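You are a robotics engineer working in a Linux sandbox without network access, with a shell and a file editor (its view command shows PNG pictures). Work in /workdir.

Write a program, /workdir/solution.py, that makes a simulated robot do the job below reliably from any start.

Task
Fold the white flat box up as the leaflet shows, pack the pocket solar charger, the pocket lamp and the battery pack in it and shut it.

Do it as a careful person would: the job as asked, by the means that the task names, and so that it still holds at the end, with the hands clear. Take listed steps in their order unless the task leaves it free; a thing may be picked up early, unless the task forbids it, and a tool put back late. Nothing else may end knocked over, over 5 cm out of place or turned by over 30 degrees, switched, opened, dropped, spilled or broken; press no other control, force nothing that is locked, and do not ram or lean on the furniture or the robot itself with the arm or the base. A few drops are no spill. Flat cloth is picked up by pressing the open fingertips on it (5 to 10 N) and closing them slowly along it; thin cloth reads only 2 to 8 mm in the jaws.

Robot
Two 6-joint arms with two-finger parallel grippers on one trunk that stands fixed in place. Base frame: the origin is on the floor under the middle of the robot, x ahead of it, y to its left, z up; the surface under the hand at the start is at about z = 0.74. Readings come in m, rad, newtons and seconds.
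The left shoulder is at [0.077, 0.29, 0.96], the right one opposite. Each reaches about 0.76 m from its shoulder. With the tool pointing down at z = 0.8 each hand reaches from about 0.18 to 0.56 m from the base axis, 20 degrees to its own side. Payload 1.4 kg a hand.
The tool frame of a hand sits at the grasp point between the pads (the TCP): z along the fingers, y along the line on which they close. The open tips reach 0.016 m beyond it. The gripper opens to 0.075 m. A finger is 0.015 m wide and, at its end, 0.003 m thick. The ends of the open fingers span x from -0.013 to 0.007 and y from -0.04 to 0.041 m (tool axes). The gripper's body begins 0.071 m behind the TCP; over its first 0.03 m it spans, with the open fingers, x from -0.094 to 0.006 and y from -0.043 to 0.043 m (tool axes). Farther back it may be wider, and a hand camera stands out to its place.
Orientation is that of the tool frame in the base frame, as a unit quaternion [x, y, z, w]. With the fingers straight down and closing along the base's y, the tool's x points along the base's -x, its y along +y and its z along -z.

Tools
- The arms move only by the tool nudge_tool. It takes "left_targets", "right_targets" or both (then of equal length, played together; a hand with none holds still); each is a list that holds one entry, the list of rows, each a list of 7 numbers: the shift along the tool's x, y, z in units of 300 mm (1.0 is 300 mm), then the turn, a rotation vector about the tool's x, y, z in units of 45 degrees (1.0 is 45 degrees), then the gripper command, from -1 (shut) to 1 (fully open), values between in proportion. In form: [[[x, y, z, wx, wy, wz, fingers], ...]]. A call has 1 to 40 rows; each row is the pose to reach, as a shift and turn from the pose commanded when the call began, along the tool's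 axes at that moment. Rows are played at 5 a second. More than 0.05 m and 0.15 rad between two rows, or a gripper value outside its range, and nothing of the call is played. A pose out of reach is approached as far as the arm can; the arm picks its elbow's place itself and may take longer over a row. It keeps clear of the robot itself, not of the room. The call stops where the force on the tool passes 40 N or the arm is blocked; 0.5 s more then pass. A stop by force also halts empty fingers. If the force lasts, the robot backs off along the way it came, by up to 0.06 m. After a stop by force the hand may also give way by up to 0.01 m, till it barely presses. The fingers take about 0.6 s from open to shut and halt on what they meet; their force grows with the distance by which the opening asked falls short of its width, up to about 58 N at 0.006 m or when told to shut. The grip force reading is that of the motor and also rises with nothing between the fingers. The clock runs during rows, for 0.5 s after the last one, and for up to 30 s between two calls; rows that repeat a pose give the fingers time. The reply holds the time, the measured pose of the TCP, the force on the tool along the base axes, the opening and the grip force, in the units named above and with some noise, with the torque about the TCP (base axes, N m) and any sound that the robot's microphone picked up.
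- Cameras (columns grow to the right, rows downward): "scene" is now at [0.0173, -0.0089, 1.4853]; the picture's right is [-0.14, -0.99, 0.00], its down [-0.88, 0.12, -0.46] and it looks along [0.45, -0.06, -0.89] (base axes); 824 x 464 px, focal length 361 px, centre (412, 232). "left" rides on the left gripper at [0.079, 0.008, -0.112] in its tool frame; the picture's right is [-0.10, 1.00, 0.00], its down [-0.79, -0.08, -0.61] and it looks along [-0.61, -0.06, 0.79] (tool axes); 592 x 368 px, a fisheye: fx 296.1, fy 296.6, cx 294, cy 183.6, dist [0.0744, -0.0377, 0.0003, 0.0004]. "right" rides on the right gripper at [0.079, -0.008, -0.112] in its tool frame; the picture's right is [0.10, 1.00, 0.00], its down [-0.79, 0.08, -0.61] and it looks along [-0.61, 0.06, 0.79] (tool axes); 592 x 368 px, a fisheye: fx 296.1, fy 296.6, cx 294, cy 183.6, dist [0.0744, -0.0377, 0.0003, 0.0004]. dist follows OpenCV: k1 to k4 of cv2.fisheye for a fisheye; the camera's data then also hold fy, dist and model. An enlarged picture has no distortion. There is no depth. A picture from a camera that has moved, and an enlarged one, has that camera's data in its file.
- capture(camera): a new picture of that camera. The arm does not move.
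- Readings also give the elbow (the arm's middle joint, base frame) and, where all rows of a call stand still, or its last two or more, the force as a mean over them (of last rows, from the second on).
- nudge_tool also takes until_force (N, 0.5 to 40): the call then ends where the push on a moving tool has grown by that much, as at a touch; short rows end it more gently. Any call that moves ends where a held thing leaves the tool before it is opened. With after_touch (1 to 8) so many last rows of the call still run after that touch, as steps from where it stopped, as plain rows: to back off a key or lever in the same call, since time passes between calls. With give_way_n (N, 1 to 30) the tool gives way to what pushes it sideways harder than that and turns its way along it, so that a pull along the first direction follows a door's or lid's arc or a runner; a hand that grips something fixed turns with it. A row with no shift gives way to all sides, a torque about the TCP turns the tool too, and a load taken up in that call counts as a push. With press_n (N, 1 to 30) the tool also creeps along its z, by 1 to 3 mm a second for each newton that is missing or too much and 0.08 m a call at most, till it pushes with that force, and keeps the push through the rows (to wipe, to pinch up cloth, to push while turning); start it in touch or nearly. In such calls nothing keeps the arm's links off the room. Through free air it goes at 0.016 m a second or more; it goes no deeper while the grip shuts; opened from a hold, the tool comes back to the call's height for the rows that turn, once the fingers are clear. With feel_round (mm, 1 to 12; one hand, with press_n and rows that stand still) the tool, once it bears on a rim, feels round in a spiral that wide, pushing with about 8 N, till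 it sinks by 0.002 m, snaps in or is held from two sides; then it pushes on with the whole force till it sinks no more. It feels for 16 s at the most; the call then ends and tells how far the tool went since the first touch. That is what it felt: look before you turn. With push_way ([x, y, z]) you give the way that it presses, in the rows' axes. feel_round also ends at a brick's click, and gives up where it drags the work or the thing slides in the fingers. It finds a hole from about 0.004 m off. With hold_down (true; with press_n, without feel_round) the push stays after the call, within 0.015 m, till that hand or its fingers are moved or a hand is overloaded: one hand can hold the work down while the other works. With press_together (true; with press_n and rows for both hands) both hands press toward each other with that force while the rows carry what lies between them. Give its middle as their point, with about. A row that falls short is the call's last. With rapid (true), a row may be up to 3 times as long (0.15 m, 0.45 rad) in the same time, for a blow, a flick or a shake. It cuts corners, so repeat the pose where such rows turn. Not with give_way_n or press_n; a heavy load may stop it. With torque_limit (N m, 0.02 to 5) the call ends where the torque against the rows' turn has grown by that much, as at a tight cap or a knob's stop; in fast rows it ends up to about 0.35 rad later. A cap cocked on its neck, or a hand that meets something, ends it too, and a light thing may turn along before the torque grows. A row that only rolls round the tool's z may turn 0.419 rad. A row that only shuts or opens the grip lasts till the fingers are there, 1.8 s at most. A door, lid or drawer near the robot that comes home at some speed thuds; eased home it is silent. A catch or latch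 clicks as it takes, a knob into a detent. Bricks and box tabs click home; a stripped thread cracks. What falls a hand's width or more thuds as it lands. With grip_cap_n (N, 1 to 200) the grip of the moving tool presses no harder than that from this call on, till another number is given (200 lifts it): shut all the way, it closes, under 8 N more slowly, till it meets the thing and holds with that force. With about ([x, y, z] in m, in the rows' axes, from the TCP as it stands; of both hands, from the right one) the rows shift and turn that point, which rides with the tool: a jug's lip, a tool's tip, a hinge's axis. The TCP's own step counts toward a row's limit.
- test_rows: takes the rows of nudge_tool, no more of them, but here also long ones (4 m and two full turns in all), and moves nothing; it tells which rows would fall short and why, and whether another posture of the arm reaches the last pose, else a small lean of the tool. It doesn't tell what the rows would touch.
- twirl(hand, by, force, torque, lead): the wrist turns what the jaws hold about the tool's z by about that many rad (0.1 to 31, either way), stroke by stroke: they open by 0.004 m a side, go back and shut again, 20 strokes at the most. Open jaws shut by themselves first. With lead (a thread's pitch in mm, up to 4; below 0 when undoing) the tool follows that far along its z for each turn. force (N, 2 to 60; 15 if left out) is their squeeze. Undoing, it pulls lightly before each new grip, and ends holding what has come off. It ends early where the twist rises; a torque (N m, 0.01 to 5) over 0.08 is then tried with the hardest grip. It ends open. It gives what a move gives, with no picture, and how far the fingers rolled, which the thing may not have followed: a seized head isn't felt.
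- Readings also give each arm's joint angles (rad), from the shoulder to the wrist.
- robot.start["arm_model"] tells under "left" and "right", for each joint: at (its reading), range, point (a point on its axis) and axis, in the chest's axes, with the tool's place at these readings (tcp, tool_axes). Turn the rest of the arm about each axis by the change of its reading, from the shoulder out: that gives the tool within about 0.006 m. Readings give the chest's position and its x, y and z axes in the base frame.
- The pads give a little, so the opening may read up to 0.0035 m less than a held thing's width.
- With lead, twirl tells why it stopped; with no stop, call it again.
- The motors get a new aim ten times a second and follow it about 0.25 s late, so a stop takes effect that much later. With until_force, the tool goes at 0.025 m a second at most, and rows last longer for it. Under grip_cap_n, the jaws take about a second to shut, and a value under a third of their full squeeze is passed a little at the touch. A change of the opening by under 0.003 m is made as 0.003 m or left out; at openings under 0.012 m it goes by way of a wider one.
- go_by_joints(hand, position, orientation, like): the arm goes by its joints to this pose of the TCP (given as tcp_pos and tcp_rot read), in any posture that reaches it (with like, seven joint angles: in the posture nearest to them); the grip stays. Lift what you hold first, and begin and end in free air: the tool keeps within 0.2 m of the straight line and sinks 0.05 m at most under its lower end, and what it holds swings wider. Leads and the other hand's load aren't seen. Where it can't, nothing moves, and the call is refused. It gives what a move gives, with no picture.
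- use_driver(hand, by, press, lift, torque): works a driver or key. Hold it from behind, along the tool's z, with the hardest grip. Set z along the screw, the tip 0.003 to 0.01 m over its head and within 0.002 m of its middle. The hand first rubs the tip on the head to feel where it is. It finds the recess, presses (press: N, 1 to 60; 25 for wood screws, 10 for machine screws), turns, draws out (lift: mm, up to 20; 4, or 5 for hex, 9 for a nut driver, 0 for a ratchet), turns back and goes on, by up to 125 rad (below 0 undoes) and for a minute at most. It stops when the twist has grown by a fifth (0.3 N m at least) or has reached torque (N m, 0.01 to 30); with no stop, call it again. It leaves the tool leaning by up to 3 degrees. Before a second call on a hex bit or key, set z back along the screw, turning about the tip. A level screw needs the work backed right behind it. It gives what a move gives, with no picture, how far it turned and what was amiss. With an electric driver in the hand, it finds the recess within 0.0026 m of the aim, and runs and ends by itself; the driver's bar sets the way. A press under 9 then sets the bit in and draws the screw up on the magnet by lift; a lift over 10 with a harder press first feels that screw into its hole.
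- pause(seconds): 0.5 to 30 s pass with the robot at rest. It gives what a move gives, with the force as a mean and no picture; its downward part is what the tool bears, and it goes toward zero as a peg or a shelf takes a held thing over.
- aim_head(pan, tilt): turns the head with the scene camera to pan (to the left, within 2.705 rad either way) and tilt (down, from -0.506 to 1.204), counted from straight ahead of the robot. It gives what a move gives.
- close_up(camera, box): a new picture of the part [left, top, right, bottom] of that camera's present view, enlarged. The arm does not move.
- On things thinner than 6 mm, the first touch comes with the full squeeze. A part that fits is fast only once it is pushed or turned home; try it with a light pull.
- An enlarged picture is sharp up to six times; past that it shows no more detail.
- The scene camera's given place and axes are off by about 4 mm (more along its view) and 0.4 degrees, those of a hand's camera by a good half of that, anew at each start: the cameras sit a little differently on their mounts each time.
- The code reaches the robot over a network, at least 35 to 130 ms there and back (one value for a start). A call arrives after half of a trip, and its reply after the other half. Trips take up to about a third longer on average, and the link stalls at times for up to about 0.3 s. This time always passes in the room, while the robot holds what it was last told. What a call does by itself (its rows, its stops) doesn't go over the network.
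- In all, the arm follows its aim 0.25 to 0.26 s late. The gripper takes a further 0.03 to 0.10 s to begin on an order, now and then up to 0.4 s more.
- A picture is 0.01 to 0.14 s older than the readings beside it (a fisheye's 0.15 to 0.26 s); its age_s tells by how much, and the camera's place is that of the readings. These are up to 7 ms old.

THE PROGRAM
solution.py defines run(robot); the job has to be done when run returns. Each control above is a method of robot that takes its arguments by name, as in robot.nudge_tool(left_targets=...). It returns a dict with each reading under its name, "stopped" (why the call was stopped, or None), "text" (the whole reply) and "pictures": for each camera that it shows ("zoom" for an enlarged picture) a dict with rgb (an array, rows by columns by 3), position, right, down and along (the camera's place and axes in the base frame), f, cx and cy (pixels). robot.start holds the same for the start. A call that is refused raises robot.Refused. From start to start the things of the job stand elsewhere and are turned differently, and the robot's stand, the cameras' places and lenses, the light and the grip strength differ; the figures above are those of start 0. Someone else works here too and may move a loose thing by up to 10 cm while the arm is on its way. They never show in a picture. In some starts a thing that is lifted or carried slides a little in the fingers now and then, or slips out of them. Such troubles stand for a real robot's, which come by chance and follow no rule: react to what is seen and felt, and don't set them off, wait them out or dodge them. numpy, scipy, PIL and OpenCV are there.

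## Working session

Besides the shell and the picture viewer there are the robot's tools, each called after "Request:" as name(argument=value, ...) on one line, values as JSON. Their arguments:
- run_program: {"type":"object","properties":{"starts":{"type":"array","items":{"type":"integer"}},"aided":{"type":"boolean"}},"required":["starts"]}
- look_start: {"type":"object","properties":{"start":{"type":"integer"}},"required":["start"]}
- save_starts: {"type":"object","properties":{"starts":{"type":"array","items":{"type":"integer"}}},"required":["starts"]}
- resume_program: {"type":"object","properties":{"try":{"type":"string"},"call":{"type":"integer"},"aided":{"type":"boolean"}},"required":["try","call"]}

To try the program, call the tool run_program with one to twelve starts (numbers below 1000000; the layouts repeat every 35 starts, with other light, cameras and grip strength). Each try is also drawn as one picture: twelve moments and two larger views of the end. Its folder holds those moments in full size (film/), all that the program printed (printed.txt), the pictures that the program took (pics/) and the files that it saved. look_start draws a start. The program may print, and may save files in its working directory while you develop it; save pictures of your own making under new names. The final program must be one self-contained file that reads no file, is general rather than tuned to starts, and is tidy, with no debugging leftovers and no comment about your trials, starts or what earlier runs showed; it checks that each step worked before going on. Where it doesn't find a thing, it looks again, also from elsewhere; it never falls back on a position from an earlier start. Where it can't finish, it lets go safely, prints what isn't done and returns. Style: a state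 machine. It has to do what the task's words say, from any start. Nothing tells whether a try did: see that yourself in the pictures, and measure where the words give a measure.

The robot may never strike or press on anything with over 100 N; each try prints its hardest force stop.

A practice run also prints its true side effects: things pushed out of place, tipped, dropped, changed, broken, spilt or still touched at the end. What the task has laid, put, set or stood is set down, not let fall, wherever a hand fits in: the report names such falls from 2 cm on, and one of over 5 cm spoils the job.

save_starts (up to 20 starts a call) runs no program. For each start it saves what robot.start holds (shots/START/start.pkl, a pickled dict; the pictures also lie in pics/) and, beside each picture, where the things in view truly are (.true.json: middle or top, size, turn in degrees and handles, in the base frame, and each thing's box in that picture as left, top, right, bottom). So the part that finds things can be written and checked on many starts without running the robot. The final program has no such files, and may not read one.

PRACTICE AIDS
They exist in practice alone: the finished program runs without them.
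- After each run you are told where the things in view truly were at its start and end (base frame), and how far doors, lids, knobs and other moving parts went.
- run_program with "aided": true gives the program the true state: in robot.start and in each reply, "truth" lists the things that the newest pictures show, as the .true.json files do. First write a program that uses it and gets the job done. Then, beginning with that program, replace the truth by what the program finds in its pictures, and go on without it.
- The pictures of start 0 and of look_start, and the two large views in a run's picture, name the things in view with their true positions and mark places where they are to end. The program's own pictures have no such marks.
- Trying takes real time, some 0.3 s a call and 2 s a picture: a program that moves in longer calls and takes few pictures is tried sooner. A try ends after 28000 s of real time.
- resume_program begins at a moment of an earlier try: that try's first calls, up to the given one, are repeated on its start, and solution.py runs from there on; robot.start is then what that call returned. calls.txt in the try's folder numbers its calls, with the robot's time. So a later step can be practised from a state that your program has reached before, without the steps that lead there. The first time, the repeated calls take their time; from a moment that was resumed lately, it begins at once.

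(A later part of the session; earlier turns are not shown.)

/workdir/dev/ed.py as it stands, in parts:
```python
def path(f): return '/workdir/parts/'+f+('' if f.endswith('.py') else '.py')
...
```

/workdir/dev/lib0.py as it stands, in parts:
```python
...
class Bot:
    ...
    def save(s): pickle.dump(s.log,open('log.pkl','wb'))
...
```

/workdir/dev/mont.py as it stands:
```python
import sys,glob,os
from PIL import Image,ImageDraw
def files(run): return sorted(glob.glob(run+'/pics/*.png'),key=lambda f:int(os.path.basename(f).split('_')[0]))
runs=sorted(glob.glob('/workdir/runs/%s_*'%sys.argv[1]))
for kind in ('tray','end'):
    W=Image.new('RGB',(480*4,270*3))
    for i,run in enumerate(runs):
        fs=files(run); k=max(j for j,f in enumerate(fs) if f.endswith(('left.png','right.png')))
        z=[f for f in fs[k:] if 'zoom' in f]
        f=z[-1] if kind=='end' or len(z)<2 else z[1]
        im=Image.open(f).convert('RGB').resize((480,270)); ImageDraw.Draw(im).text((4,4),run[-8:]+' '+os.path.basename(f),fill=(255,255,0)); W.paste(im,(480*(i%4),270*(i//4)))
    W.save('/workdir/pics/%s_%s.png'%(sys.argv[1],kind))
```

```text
truly, at the end (base frame, m): white flat box middle [0.387, -0.041, 0.741], turned -156.0 degrees; pocket solar charger middle [0.343, -0.066, 0.751], turned -156.0 degrees; white flat box inside top [0.388, -0.042, 0.743], turned -156.0 degrees; pocket lamp middle [0.392, -0.041, 0.752], turned -155.0 degrees; battery pack middle [0.443, -0.028, 0.752], turned -155.0 degrees; white flat box right back ear middle [0.344, -0.119, 0.764], turned to 89.4 degrees (shut 90.0, open 0.0); white flat box right lid wing middle [0.305, -0.083, 0.769], turned to 87.6 degrees (shut 90.0, open 0.0); white flat box right side middle [0.299, -0.081, 0.764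], turned to 89.5 degrees (shut 90.0, open 0.0); box leaflet middle [0.675, -0.568, 0.873], turned -90.0 degrees; white flat box back wall middle [0.411, -0.093, 0.764], turned to 88.0 degrees (shut 90.0, open 0.0)
truly, parts that move: white flat box left front ear turns from 90 (shut) to 0 (open) degrees: -0 at the start, -16.7 to 151.7 on the way, 89.6 at the end; white flat box left side turns from 90 (shut) to 0 (open) degrees: 0 at the start, 0 to 142.2 on the way, 90.2 at the end; white flat box front wall turns from 90 (shut) to 0 (open) degrees: -0 at the start, -0 to 91.2 on the way, 89.4 at the end; white flat box wall top turns from 90 (shut) to 0 (open) degrees: -0 at the start, -0 to 98.2 on the way, 92.1 at the end; white flat box inner wall turns from 90 (shut) to 0 (open) degrees: -0 at the start, -0 to 109 on the way, 87 at the end; white flat box left back ear turns from 90 (shut) to 0 (open) degrees: 0 at the start, -16.7 to 152 on the way, 90 at the end; white flat box back wall turns from 90 (shut) to 0 (open) degrees: -0 at the start, -4.9 to 90.6 on the way, 88 at the end; white flat box right front ear turns from 90 (shut) to 0 (open) degrees: -0 at the start, -26 to 151.5 on the way, 89.6 at the end
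The box is folded, packed and shut.

start 412: the program ran to its end; ended at 1046 s after 500 calls; force stops 0; side effects: none; picture: runs/195_start412/film.png
truly, at the start (base frame, m): white flat box middle [0.454, -0.091, 0.741], turned -95.0 degrees; pocket solar charger middle [0.341, 0.11, 0.748], turned -2.0 degrees; white flat box inside top [0.456, -0.091, 0.743], turned -95.0 degrees; pocket lamp middle [0.433, 0.169, 0.749], turned -133.0 degrees; battery pack middle [0.623, 0.157, 0.749], turned -117.0 degrees; white flat box inner wall middle [0.324, -0.08, 0.741], turned to -0.0 degrees (shut 90.0, open 0.0); white flat box wall top middle [0.349, -0.082, 0.741], turned to -0.0 degrees (shut 90.0, open 0.0); white flat box front wall middle [0.375, -0.084, 0.741], turned to -0.0 degrees (shut 90.0, open 0.0); white flat box right front ear middle [0.363, -0.203, 0.741], turned to -0.0 degrees (shut 90.0, open 0.0); white flat box left front ear middle [0.383, 0.034, 0.741], turned to -0.0 degrees (shut 90.0, open 0.0); white flat box right side middle [0.444, -0.21, 0.741], turned to 0.0 degrees (shut 90.0, open 0.0); white flat box left side middle [0.464, 0.028, 0.741], turned to 0.0 degrees (shut 90.0, open 0.0); white flat box back wall middle [0.533, -0.098, 0.741], turned to -0.0 degrees (shut 90.0, open 0.0); white flat box right back ear middle [0.523, -0.216, 0.741], turned to 0.0 degrees (shut 90.0, open 0.0); white flat box left back ear middle [0.543, 0.021, 0.741], turned to 0.0 degrees (shut 90.0, open 0.0); white flat box lid middle [0.607, -0.104, 0.741], turned to -0.0 degrees (shut 90.0, open 0.0)
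truly, at the end (base frame, m): white flat box middle [0.376, -0.083, 0.741], turned -38.0 degrees; pocket solar charger middle [0.42, -0.11, 0.751], turned -38.0 degrees; white flat box inside top [0.378, -0.082, 0.743], turned -38.0 degrees; battery pack middle [0.338, -0.043, 0.752], turned 143.0 degrees; white flat box wall top middle [0.344, -0.126, 0.787], turned to 90.3 degrees (shut 90.0, open 0.0); white flat box front wall middle [0.342, -0.128, 0.764], turned to 89.3 degrees (shut 90.0, open 0.0); white plug middle [0.447, -0.747, 0.746], turned 0.0 degrees; white flat box inner wall middle [0.346, -0.123, 0.764], turned to 88.8 degrees (shut 90.0, open 0.0); white flat box lid flap middle [0.349, -0.119, 0.765], turned to 86.3 degrees (shut 90.0, open 0.0); box leaflet middle [0.655, -0.451, 0.873], turned -81.0 degrees; white flat box right side middle [0.453, -0.142, 0.764], turned to 89.5 degrees (shut 90.0, open 0.0); white flat box left front ear middle [0.29, -0.084, 0.764], turned to 89.6 degrees (shut 90.0, open 0.0); white flat box right lid wing middle [0.452, -0.137, 0.768], turned to 87.6 degrees (shut 90.0, open 0.0); white flat box lid middle [0.38, -0.078, 0.785], turned to 93.5 degrees (shut 90.0, open 0.0)
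truly, parts that move: white flat box inner wall turns from 90 (shut) to 0 (open) degrees: -0 at the start, -0 to 111.7 on the way, 88.8 at the end; white flat box wall top turns from 90 (shut) to 0 (open) degrees: -0 at the start, -0 to 98.5 on the way, 90.3 at the end; white flat box front wall turns from 90 (shut) to 0 (open) degrees: -0 at the start, -0.6 to 91.1 on the way, 89.3 at the end; white flat box right front ear turns from 90 (shut) to 0 (open) degrees: -0 at the start, -24.5 to 152.5 on the way, 89.6 at the end; white flat box left front ear turns from 90 (shut) to 0 (open) degrees: -0 at the start, -22.5 to 151.8 on the way, 89.6 at the end; white flat box right side turns from 90 (shut) to 0 (open) degrees: 0 at the start, 0 to 144.9 on the way, 89.5 at the end; white flat box left side turns from 90 (shut) to 0 (open) degrees: 0 at the start, -0.6 to 144.2 on the way, 89.5 at the end; white flat box back wall turns from 90 (shut) to 0 (open) degrees: -0 at the start, -5.1 to 90.6 on the way, 88.5 at the end
While in 'shift': the lamp seems to have been moved.
The box is folded, packed and shut.

start 414: the program ran to its end; ended at 1017 s after 482 calls; force stops 0; side effects: none; picture: runs/195_start414/film.png
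truly, at the start (base frame, m): white flat box middle [0.327, -0.193, 0.741], turned -60.0 degrees; pocket solar charger middle [0.265, 0.1, 0.748], turned -3.0 degrees; white flat box inside top [0.328, -0.192, 0.743], turned -60.0 degrees; pocket lamp middle [0.365, 0.084, 0.749], turned 12.0 degrees; battery pack middle [0.449, 0.046, 0.749], turned -144.0 degrees; white flat box front wall middle [0.258, -0.234, 0.741], turned to -0.0 degrees (shut 90.0, open 0.0); white flat box back wall middle [0.395, -0.153, 0.741], turned to -0.0 degrees (shut 90.0, open 0.0); white flat box right side middle [0.387, -0.296, 0.741], turned to 0.0 degrees (shut 90.0, open 0.0); white flat box wall top middle [0.236, -0.247, 0.741], turned to -0.0 degrees (shut 90.0, open 0.0); white flat box right back ear middle [0.455, -0.256, 0.741], turned to 0.0 degrees (shut 90.0, open 0.0); white flat box right front ear middle [0.316, -0.337, 0.741], turned to -0.0 degrees (shut 90.0, open 0.0); white flat box inner wall middle [0.214, -0.26, 0.741], turned to -0.0 degrees (shut 90.0, open 0.0); white flat box left side middle [0.266, -0.091, 0.741], turned to 0.0 degrees (shut 90.0, open 0.0); white flat box lid middle [0.459, -0.116, 0.741], turned to -0.0 degrees (shut 90.0, open 0.0); white flat box left back ear middle [0.334, -0.051, 0.741], turned to 0.0 degrees (shut 90.0, open 0.0); white flat box left front ear middle [0.196, -0.132, 0.741], turned to -0.0 degrees (shut 90.0, open 0.0)
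truly, at the end (base frame, m): white flat box middle [0.404, 0.003, 0.741], turned -159.0 degrees; pocket solar charger middle [0.359, -0.02, 0.751], turned 23.0 degrees; white flat box inside top [0.405, 0.001, 0.743], turned -159.0 degrees; pocket lamp middle [0.408, 0.002, 0.752], turned -158.0 degrees; box leaflet middle [0.638, -0.531, 0.873], turned -89.0 degrees; red plug middle [0.277, -0.832, 0.746], turned 0.0 degrees; yellow plug middle [0.337, -0.827, 0.746], turned 0.0 degrees; white plug middle [0.397, -0.847, 0.746], turned 0.0 degrees
truly, parts that move: white flat box front wall turns from 90 (shut) to 0 (open) degrees: -0 at the start, -0 to 90.8 on the way, 89.3 at the end; white flat box back wall turns from 90 (shut) to 0 (open) degrees: -0 at the start, -4.2 to 90.6 on the way, 87.8 at the end; white flat box right side turns from 90 (shut) to 0 (open) degrees: 0 at the start, 0 to 144.5 on the way, 89.3 at the end; white flat box wall top turns from 90 (shut) to 0 (open) degrees: -0 at the start, -0 to 98.8 on the way, 90.1 at the end; white flat box right back ear turns from 90 (shut) to 0 (open) degrees: 0 at the start, -23.3 to 151.9 on the way, 90.6 at the end; white flat box right front ear turns from 90 (shut) to 0 (open) degrees: -0 at the start, -23.4 to 151.9 on the way, 89.6 at the end; white flat box inner wall turns from 90 (shut) to 0 (open) degrees: -0 at the start, -0 to 108.9 on the way, 89 at the end; white flat box left side turns from 90 (shut) to 0 (open) degrees: 0 at the start, -0.6 to 145.4 on the way, 89.2 at the end
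The box is folded, packed and shut.

start 418: the program ran to its end; ended at 1266 s after 598 calls; force stops 0; side effects: none; picture: runs/195_start418/film.png
truly, at the start (base frame, m): white flat box middle [0.532, -0.215, 0.741], turned 82.0 degrees; pocket solar charger middle [0.495, 0.049, 0.748], turned 42.0 degrees; white flat box inside top [0.53, -0.215, 0.743], turned 82.0 degrees; pocket lamp middle [0.618, 0.01, 0.749], turned 9.0 degrees; battery pack middle [0.724, 0.093, 0.749], turned -173.0 degrees; white flat box lid flap middle [0.312, -0.182, 0.741], turned to -0.0 degrees (shut 90.0, open 0.0); white flat box lid middle [0.38, -0.193, 0.741], turned to -0.0 degrees (shut 90.0, open 0.0); white flat box left lid wing middle [0.362, -0.299, 0.741], turned to 0.0 degrees (shut 90.0, open 0.0); white flat box right lid wing middle [0.394, -0.085, 0.741], turned to 0.0 degrees (shut 90.0, open 0.0); white flat box back wall middle [0.453, -0.204, 0.741], turned to -0.0 degrees (shut 90.0, open 0.0); white flat box left back ear middle [0.437, -0.321, 0.741], turned to 0.0 degrees (shut 90.0, open 0.0); white flat box right back ear middle [0.472, -0.086, 0.741], turned to 0.0 degrees (shut 90.0, open 0.0); white flat box left side middle [0.514, -0.333, 0.741], turned to 0.0 degrees (shut 90.0, open 0.0); white flat box right side middle [0.549, -0.097, 0.741], turned to 0.0 degrees (shut 90.0, open 0.0); white flat box front wall middle [0.61, -0.227, 0.741], turned to -0.0 degrees (shut 90.0, open 0.0); white flat box left front ear middle [0.595, -0.345, 0.741], turned to -0.0 degrees (shut 90.0, open 0.0)
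truly, at the end (base frame, m): white flat box middle [0.472, -0.09, 0.741], turned -165.0 degrees; pocket solar charger middle [0.426, -0.115, 0.751], turned 15.0 degrees; white flat box inside top [0.472, -0.092, 0.743], turned -165.0 degrees; pocket lamp middle [0.477, -0.093, 0.752], turned 16.0 degrees; battery pack middle [0.525, -0.083, 0.752], turned 16.0 degrees; white flat box right back ear middle [0.417, -0.16, 0.764], turned to 89.4 degrees (shut 90.0, open 0.0); white flat box right lid wing middle [0.383, -0.118, 0.77], turned to 87.5 degrees (shut 90.0, open 0.0); white flat box right side middle [0.378, -0.115, 0.764], turned to 89.2 degrees (shut 90.0, open 0.0); white flat box back wall middle [0.487, -0.146, 0.764], turned to 87.9 degrees (shut 90.0, open 0.0)
truly, parts that move: white flat box lid flap turns from 90 (shut) to 0 (open) degrees: -0 at the start, -0 to 139.1 on the way, 87.2 at the end; white flat box lid turns from 90 (shut) to 0 (open) degrees: -0 at the start, -4.5 to 92.5 on the way, 92.5 at the end; white flat box left lid wing turns from 90 (shut) to 0 (open) degrees: 0 at the start, 0 to 105.9 on the way, 87.5 at the end; white flat box right lid wing turns from 90 (shut) to 0 (open) degrees: 0 at the start, 0 to 105.3 on the way, 87.5 at the end; white flat box back wall turns from 90 (shut) to 0 (open) degrees: -0 at the start, -5.6 to 90.6 on the way, 87.9 at the end; white flat box left back ear turns from 90 (shut) to 0 (open) degrees: 0 at the start, -19.2 to 151.7 on the way, 91 at the end; white flat box right back ear turns from 90 (shut) to 0 (open) degrees: 0 at the start, -16.8 to 151.8 on the way, 89.4 at the end; white flat box left side turns from 90 (shut) to 0 (open) degrees: 0 at the start, -0.4 to 143 on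 the way, 88.5 at the end
While in 'fold': stopped in row 6 (left hand): the arm was blocked (hand on something outside); the commanded pose is now the measured one.
The box is folded, packed and shut.
```

```bash
cd /workdir; sed -i "s/        f=z\[-1\] if/        z=z or [f for f in fs if 'zoom' in f]\n        f=z[-1] if/" dev/mont.py; python3 dev/mont.py 195; python3 - <<'EOF'
import glob,os
from PIL import Image,ImageDraw
fs=sorted(glob.glob('/workdir/runs/195_start397/pics/*.png'),key=lambda f:int(os.path.basename(f).split('_')[0]))
z=[f for f in fs if 'zoom' in f and int(os.path.basename(f).split('_')[0])>85]
print(len(z),[os.path.basename(f)[:3] for f in z])
z=z[:35]+z[-1:]
W=Image.new('RGB',(320*6,180*6))
for i,f in enumerate(z):
    im=Image.open(f).convert('RGB').resize((320,180)); ImageDraw.Draw(im).text((4,4),os.path.basename(f),fill=(255,255,0)); W.paste(im,(320*(i%6),180*(i//6)))
W.save('/workdir/pics/m3.png')
EOF
```

```text
46 ['088', '089', '095', '104', '109', '133', '134', '139', '162', '163', '169', '174', '175', '181', '205', '206', '212', '217', '218', '224', '229', '230', '236', '260', '261', '268', '310', '311', '317', '359', '360', '366', '408', '409', '415', '456', '457', '463', '504', '505', '512', '552', '553', '559', '600', '601']
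```

View /workdir/pics/m3.png

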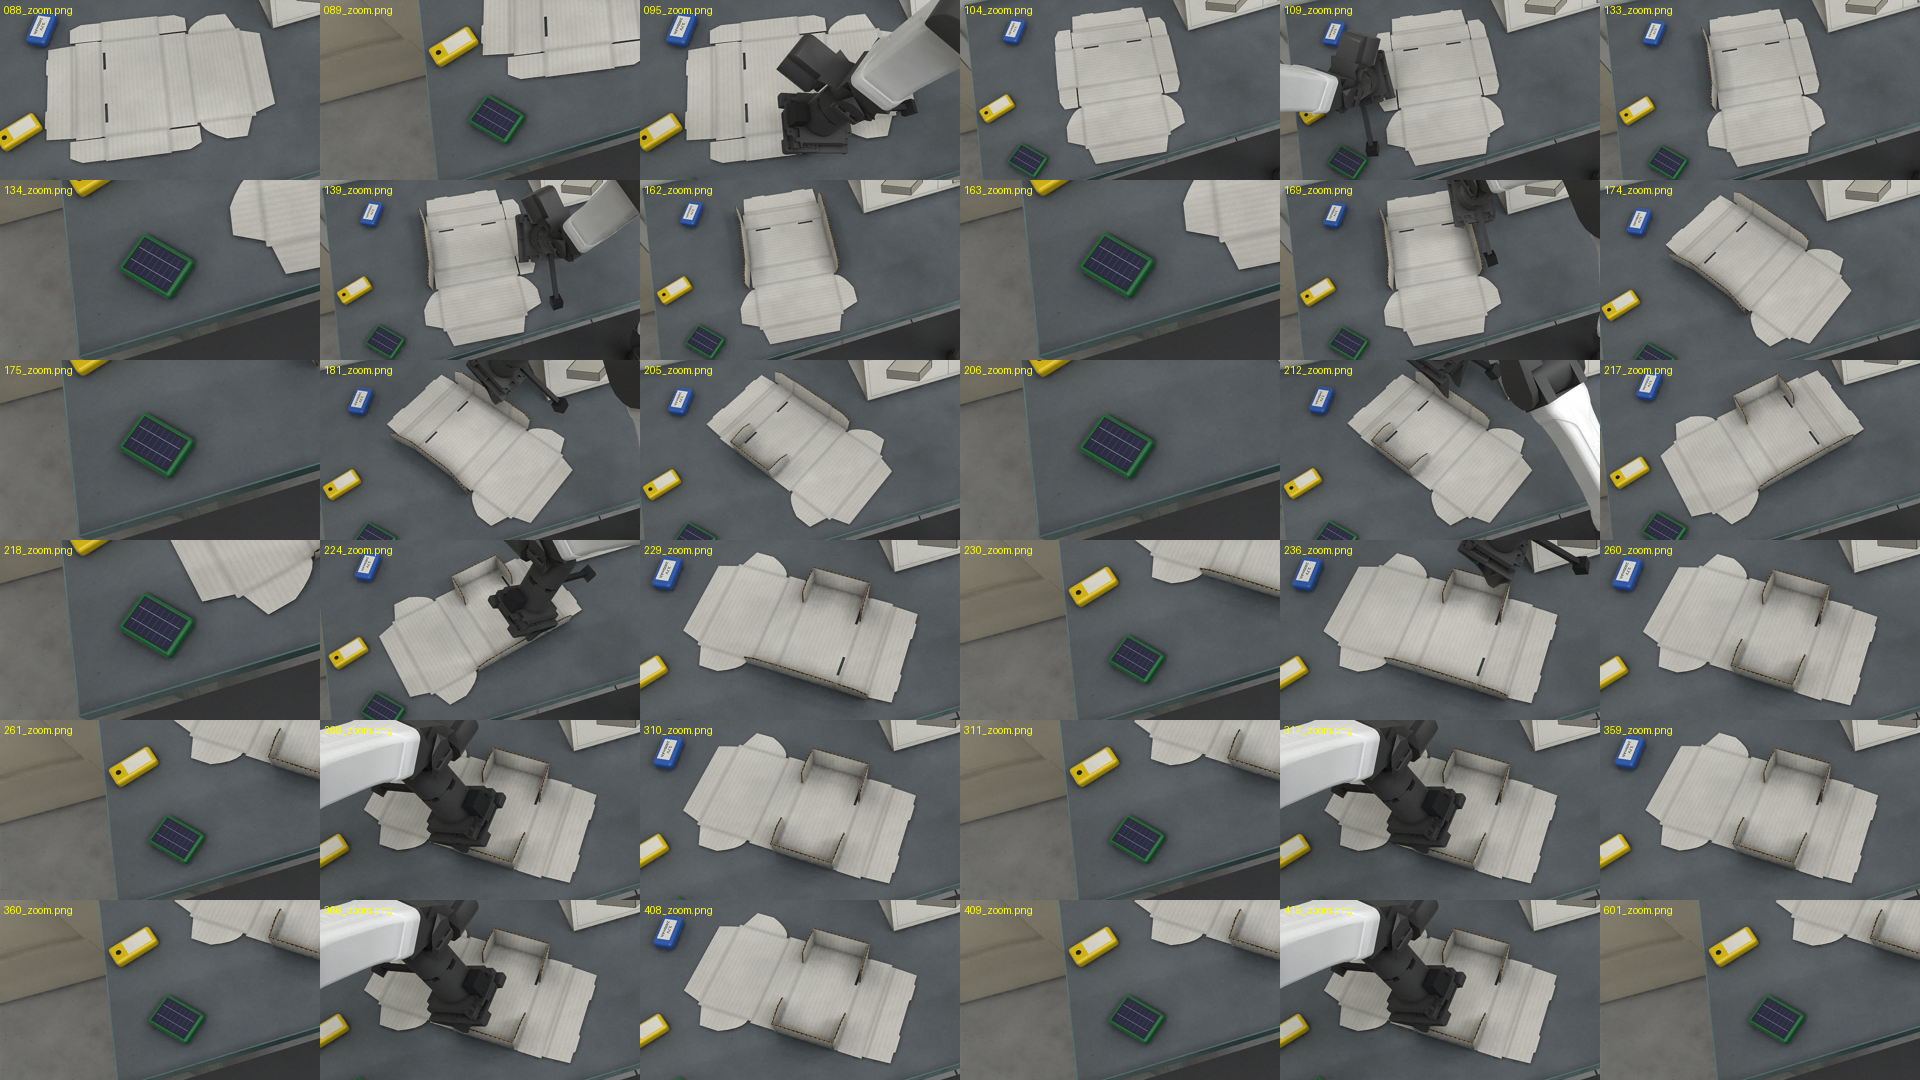

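View /workdir/pics/195_tray.png

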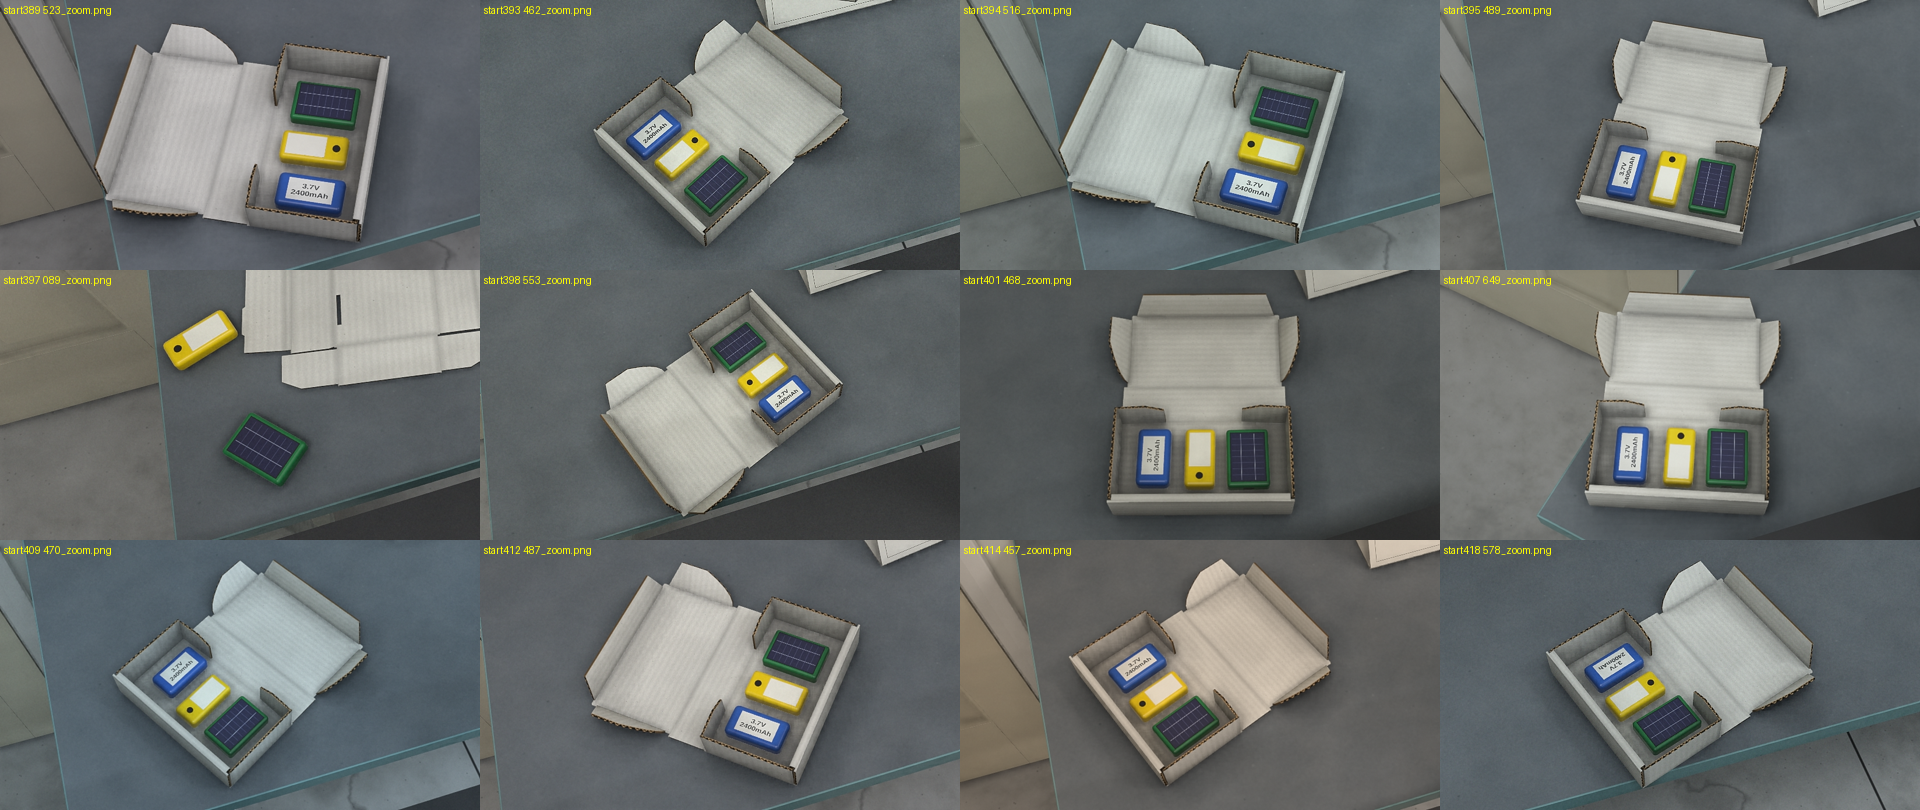

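View /workdir/pics/195_end.png

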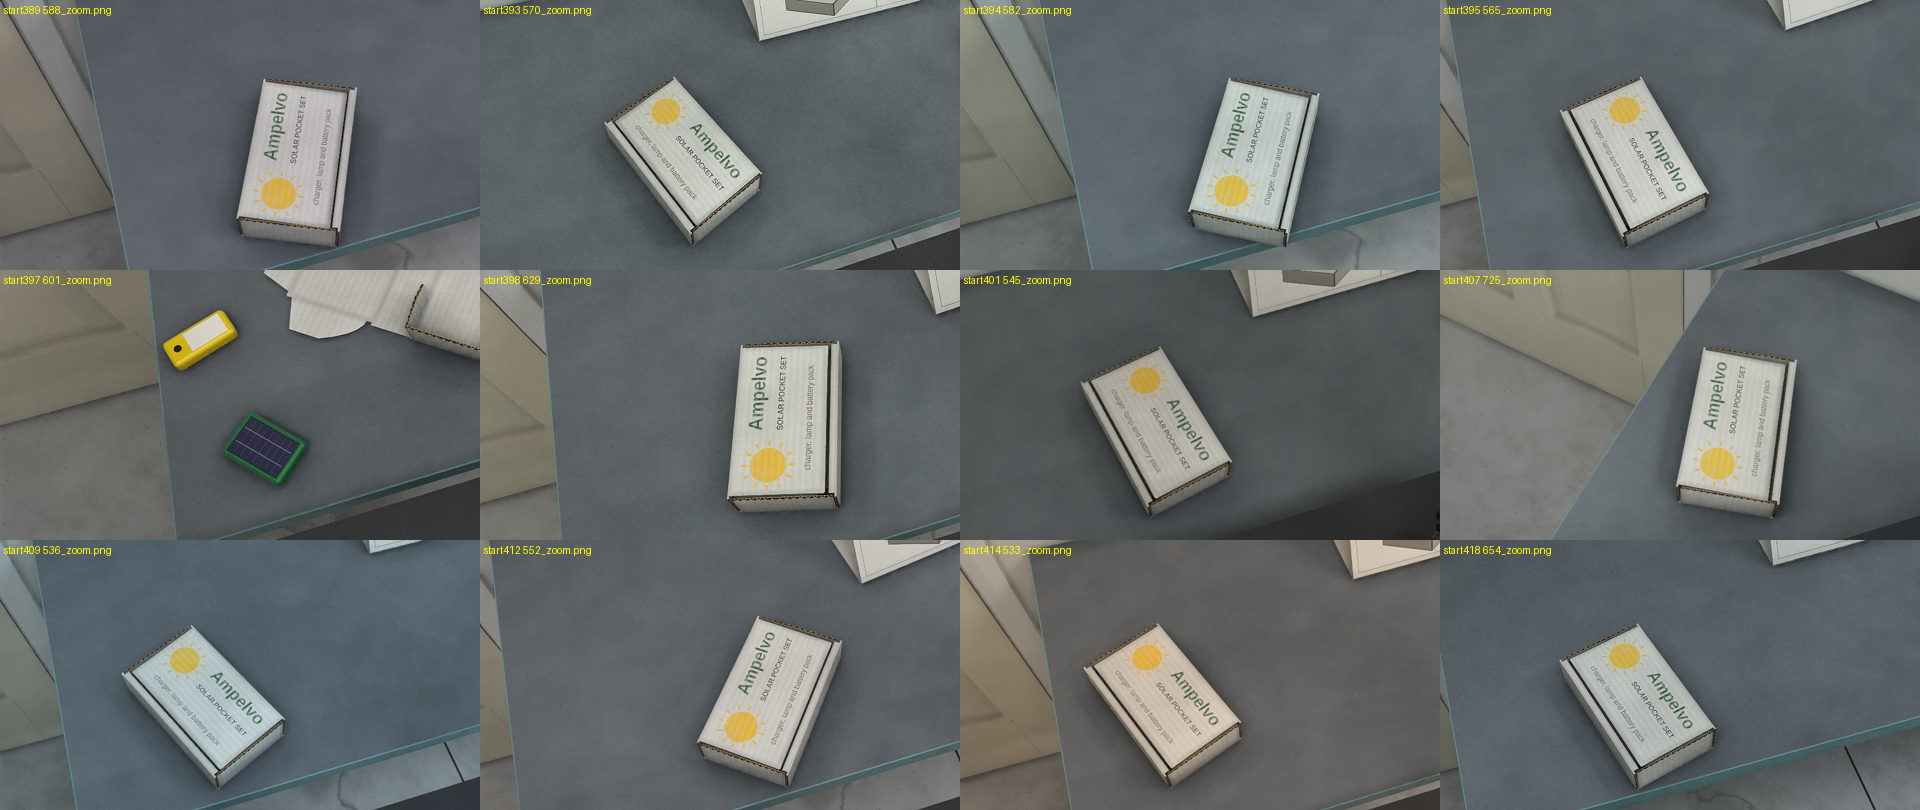

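```bash
cd /workdir; sed -n 1,70p parts/20_skills.py; grep -n "def roll_front" -A62 parts/20_skills.py; grep -n "def fold_side" -A32 parts/20_skills.py;  grep -n "def fold_edge(" -A26 parts/20_skills.py; sed -n 232,285p runs/195_start397/calls.txt | tr '\n' ';'; ls runs/195_start397/film
```

```text
# ---------------------------------------------------------------------------------------------------- the skills
# A skill is a list of beats in the frame of the box. One hand works and the other may hold.

class Beat:
    """Ways for the working and the holding hand, played together, and what follows them.

    step: the longest stride. settle: the hands are in free air and correct their place. wait: seconds for a crease
    to take its set. jaws: the least and the most that the moved hand's jaws must read. leave: that hand goes to rest.
    when: a test of the hands and the moved arm, without which the beat is left out.
    """

    def __init__(self, work=(), hold=(), step=45, settle=False, wait=0, jaws=None, leave=False, when=None):
        self.ways = ([Way(*w) for w in work], [Way(*w) for w in hold])
        self.step, self.settle, self.wait, self.jaws = step, settle, wait, jaws
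        self.leave, self.when = leave, when

    def but(self, work, hold):
        return Beat(work, hold, self.step, self.settle, self.wait, self.jaws, self.leave, self.when)


def clicked(hands, _):
    return hands.clicked


def not_clicked(hands, _):
    return not hands.clicked


def after_a_miss(hands, _):
    return hands.missed


def usually(hands, _):
    return not hands.missed


def jammed(hands, arm):
    """Whether the tabs have caught on the floor short of their slots."""
    return not hands.clicked and arm.width > 11.2


def lagging(_, arm):
    """Whether friction holds the fingertip back from where it is pushed along the table."""
    return (arm.aim.p - arm.tip()[0]) @ unit(arm.aim.force * (1, 1, 0)) > 3.5


def within(frame, beats):
    return [b.but(*map(frame.ways, b.ways)) for b in beats]


def on_side(side, beats):
    """Skills are written for the box's right side (-1) and mirrored for its left (1)."""
    return within(Frame(0, 0, 0, side), beats)


def by_holder(beats):
    return [b.but(*b.ways[::-1]) for b in beats]


def to_follow(beats):
    """Beats that count when a place is chosen for a skill, but are left to the next skill."""
    return [Beat(*beat.ways, leave=beat.leave, when=lambda *_: False) for beat in beats]


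def still(rows, gap=None, force=(0, 0, 0)):
    return [(None, None, gap, force)] * rows


207:def roll_front(wall, bend, grip, tilt, press):
208-    """Raise the front wall, roll its top and the inner wall over the ears and squeeze the tabs up to their slots.
209-
210-    The wall starts at the angle wall, with the inner wall bent against it by bend. The finger nearer to the lid
211-    does the rolling. It backs off once, so that the ears, which the roll pushes inward, spring back. A wall that
212-    has been rolled before is set upright by the other finger.
213-    """
214-    def hand(lean):
215-        return ry(-lean) @ tool(-90, tilt)
216-
217-    def far_finger(p, lean, force, gap):
218-        return p - (gap / 2 + 1.5) * vec(cosd(lean), 0, sind(lean)), hand(lean), gap, force
219-
220-    def rolled(a, b, gap, off=0):
221-        r, push, lean = (np.interp(a + b, (58, 88, 120, 140, 180), along)
222-                         for along in ((31.5, 24.5, 27, 29, 32), (2.6, 3, 5, 5.5, 6), (30, 30, 26, 24, 4)))
223-        n = vec(sind(a + b), 0, cosd(a + b))
224-        p = vec(-56.5 - 48.5 * cosd(a) - r * cosd(a + b), 0, 1.5 + 48.5 * sind(a) + r * sind(a + b))
225-        return far_finger(p - (2.5 + off) * n, lean, push * n * (off == 0), gap)
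226-
227-    def pressed(*ways, lean=0):
228-        return [far_finger(vec(u, 0, z), lean, up(-push), gap) for u, z, push, gap in ways]
229-
230-    def squeezed(*gaps):
231-        return [((gap / 2 - 58, 0, low), None, gap, up(-5)) for gap in gaps]
232-
233-    def near_finger(a, lean, gap, off=0, push=0):
234-        n = vec(sind(a), 0, cosd(a))
235-        p = vec(-56.5 - 34 * cosd(a), 0, 1.5 + 34 * sind(a)) - (2 + off) * n
236-        force = (2.5 + push / 4) * n * (off == 0) - up(push)
237-        return p + gap / 2 * vec(cosd(lean), 0, sind(lean)), hand(lean), gap, force
238-
239-    def seat(gap, height, pause):
240-        stroke = [((-53, 0, low + height - 4 * k), None, gap, up(-3.5 * k)) for k in [0] * pause + [1, 2, 3, 4, 4]]
241-        return [Beat(still(2) + [((-53, 0, low + height), None, 16)] * 3 + stroke, when=not_clicked),
242-                Beat(still(2) + pressed((-31, 20, 0, 27), (-27, 10, 3, 31)) + squeezed(25, 20, 15, 9, 9),
243-                     step=4, when=jammed)]
244-
245-    floor, holder = vec(12, 0, 3) + 12 * unit(press[:, 0] * (1, 1, 0)), ry(30) @ press
246-    graze, low = 3 + drop(hand(35), 0), 7 + drop(hand(0), 0)
247-    flat, jaws = wall + bend < 18, 44 * (rolled(wall, bend, 44, 18)[0][2] > 22)
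248-    rise = [rolled(a, bend, jaws) for a in (12, 24, 36, 48, 58) if a > wall]
249-    roll = [Beat(rise or [rolled(wall, bend, jaws)], step=14),
250-            Beat([rolled(max(wall, 60 + gap / 20), bend, max(gap, jaws)) for gap in (8, 16, 25, 34, 44)]),
251-            Beat([rolled(max(wall, a), bend, 44) for a in (73, 86)] + [rolled(90, max(bend, 10), 44)], step=8),
252-            Beat([rolled(92, max(bend, b), 44 + b / 20) for b in (28, 48, 70, 90, 90)], step=6),
253-            Beat(pressed((-23, 42, 8, 48), *[(-23, 38, 9, 48)] * 3), step=6),
254-            Beat(pressed((-27, 50, 4, 48), lean=14) + pressed(*[(-30, 56, 3, 49)] * 2, lean=22), step=6),
255-            Beat([near_finger(90, 24, 44, push=3)] * 2, step=6),
256-            Beat([near_finger(90, 12, 43, push=6)] + pressed((-20, 34, 8, 42)), step=4),
257-            Beat(pressed((-20, 26, 9, 41), (-20, 20, 9, 40)), step=4),
258-            Beat(pressed((-23, 16, 7, 35), (-27, 12, 6, 30)) + squeezed(25, 20, 15, 15), step=4, jaws=(0, 21))]
259-    if flat:
260-        begin = by_holder(grip.take) + [
261-            Beat([((-180, -15, 100), hand(35), 0), ((-178, -15, 20),)], [(grip.carry.p + up(38),)], settle=True),
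262-            Beat([((-170, -15, graze),), ((-138, -10, graze),)], step=10),
263-            Beat((), [grip.carry], step=10)] + by_holder(grip.let)
264-    elif wall + bend < 135:
265-        p, R = rolled(wall, bend, jaws, 18)[:2]
266-        begin = [Beat([(p + (-25, 0, 60), R, jaws), (np.maximum(p, (-np.inf, 0, 12)),)], settle=True)]
267-    else:
268-        p, R = near_finger(wall, 36, 56, 9)[:2]
269-        begin = [Beat([(p - 70 * R[:, 2], R, 56), (p - 30 * R[:, 2],)], settle=True)]
173:def fold_side(heading, tilt, holder, flat):
174-    """With the floor held down, get under a side and push it far enough over to stand."""
175-    floor, crease, R = vec(-30, 55, 3), vec(0, -96.5, 1.5), tool(heading, tilt, 35)
176-    holder, low = ry(tilt * cosd(heading)) @ rx(-22) @ tool(holder), 3 + drop(R, 0)
177-
178-    def pushed(a, push):
179-        n = vec(0, sind(a), cosd(a))
180-        return crease + 33 * vec(0, -cosd(a), sind(a)) - 4.5 * n, R, 0, push * n
181-
182-    return (prise_side(tool(heading, tilt)) if flat else []) + [
183-        Beat([((0, -165, 85), tool(heading, tilt, 15), 0), ((0, -165, low + 6), R)],
184-             [(floor + (0, 30, 95), holder, 0), (floor + up(12),)], settle=True),
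185-        Beat([((0, -160, low),)], [(floor,), (floor, None, 0, (0, -2, -12))], step=4),
186-        Beat([((0, -131, low),)] + [pushed(a, 3) for a in range(30, 140, 15)] + [pushed(150, p) for p in (7, 11, 14)],
187-             step=12, wait=4.5),
188-        Beat([pushed(a, 0) for a in (145, 120, 90)] + [((0, -125, 40),), ((0, -125, 95), tool(heading, tilt, 15))],
189-             [(floor,), (floor,), (floor + (0, 30, 95),)], step=25)]
190-
191-
192-def fold_ears(grip, angles, tilt):
193-    """With the other side held, take each ear by its faces and turn it round its crease. End -1 is the front."""
194-    beats = by_holder(grip.take + [Beat([(*grip.carry[:3], up(-5))])])
195-    for end, start in angles.items():
196-        def at(a, gap, z=27):
197-            along = vec(end * cosd(a), sind(a), 0)
198-            return vec(end * 53.2, -97, z) + 36 * along, tool(90 + end * (90 + a), tilt), gap
199-
200-        beats += [Beat([at(start, 40, 90), at(start, 40, 58)], settle=True),
201-                  Beat([at(start, 40)] + still(4, 0), step=16, jaws=CARD),
202-                  Beat([at(a, 0) for a in np.linspace(start, 152, 14)[1:]], wait=4),
203-                  Beat([at(a, 0) for a in (136, 120, 105, 90)] + [at(90, 24)] * 3 + [at(90, 24, 90)])]
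204-    return beats + by_holder(grip.let)
205-
294:def fold_edge(grip, crease, top, heading, tilt):
295-    """One hand lifts the tray, so that the other gets a wing or the flap between its jaws and can bend it."""
296-    R = tool(heading, tilt, 42)
297-    low = 4.5 + drop(R, 54)
298-    beats = [Beat([((0, -62, 95), tool(heading, tilt, 20), 54), ((0, -58, low), R)], settle=True),
299-             Beat([((0, -12, low),)], step=12),
300-             Beat([(None, None, gap) for gap in (40, 28, 16, 0, 0)], jaws=(1, 16)),
301-             Beat([((0, -16 * sind(42), 1.5 + 16 * cosd(42)),)], step=8)]
302-    reach, slide, close, lower = within(crease, beats)
303-    return (by_holder(grip.take)
304-            + [reach.but(reach.ways[0], [(grip.carry.p + up(27),)]), slide, close,
305-               lower.but(lower.ways[0], [(grip.carry.p - up(2),)]), Beat((), grip.let[0].ways[0], leave=True)]
306-            + within(crease, pinch_fold(48, top, heading, tilt)))
307-
308-
309-def fold_edge_again(crease, top, heading, tilt):
310-    """A wing or the flap that has sprung back too far still stands clear of the table, and is simply pinched."""
311-    R, along = tool(heading, tilt, 42), vec(0, -cosd(48), sind(48))
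312-    return within(crease, [Beat([(70 * along + up(45), R, 28), (52 * along,)], settle=True),
313-                           Beat([(24 * along,)] + still(5, 0), step=10, jaws=(1, 16))]
314-                  + pinch_fold(48, top, heading, tilt))
315-
316-
317-def on_lid(a, r, v, depth):
318-    """A point r from the lid's crease and depth under the lid, with the back wall up and the lid bent by a."""
319-    return vec(56.5, v, 46.5) + r * vec(-sind(a), 0, cosd(a)) + depth * into_lid(a)
320-
232 485.6 s nudge_tool;233 486.4 s nudge_tool;234 487.2 s nudge_tool;235 488.0 s nudge_tool;236 488.8 s nudge_tool;237 490.4 s nudge_tool;238 491.8 s nudge_tool;239 494.0 s nudge_tool;240 497.4 s nudge_tool;241 499.6 s nudge_tool;242 502.0 s nudge_tool;243 503.6 s nudge_tool;244 505.6 s nudge_tool;245 508.0 s nudge_tool;246 509.6 s nudge_tool;247 511.2 s nudge_tool;248 512.6 s nudge_tool;249 514.2 s nudge_tool;250 515.8 s nudge_tool;251 518.2 s nudge_tool;252 521.1 s nudge_tool;253 524.5 s nudge_tool;254 528.2 s nudge_tool;255 531.4 s nudge_tool;256 535.2 s nudge_tool;257 538.7 s nudge_tool;258 542.3 s nudge_tool;259 545.8 s nudge_tool;260 549.3 s nudge_tool;261 553.0 s nudge_tool;262 556.2 s nudge_tool;263 560.0 s nudge_tool;264 562.5 s nudge_tool;265 564.7 s nudge_tool;266 570.3 s nudge_tool;267 573.7 s nudge_tool;268 573.8 s close_up;269 574.4 s close_up;270 580.3 s nudge_tool;271 581.3 s nudge_tool;272 582.3 s nudge_tool;273 583.1 s nudge_tool;274 583.9 s nudge_tool;275 584.0 s close_up;276 586.4 s nudge_tool;277 588.6 s nudge_tool;278 589.9 s nudge_tool;279 590.7 s nudge_tool;280 591.5 s nudge_tool;281 592.3 s nudge_tool;282 593.1 s nudge_tool;283 594.7 s nudge_tool;284 596.1 s nudge_tool;285 598.3 s nudge_tool;00_0s.png
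01_21s.png
02_68s.png
03_113s.png
04_176s.png
05_284s.png
06_404s.png
07_623s.png
08_731s.png
09_858s.png
10_1057s.png
11_1206s.png
```

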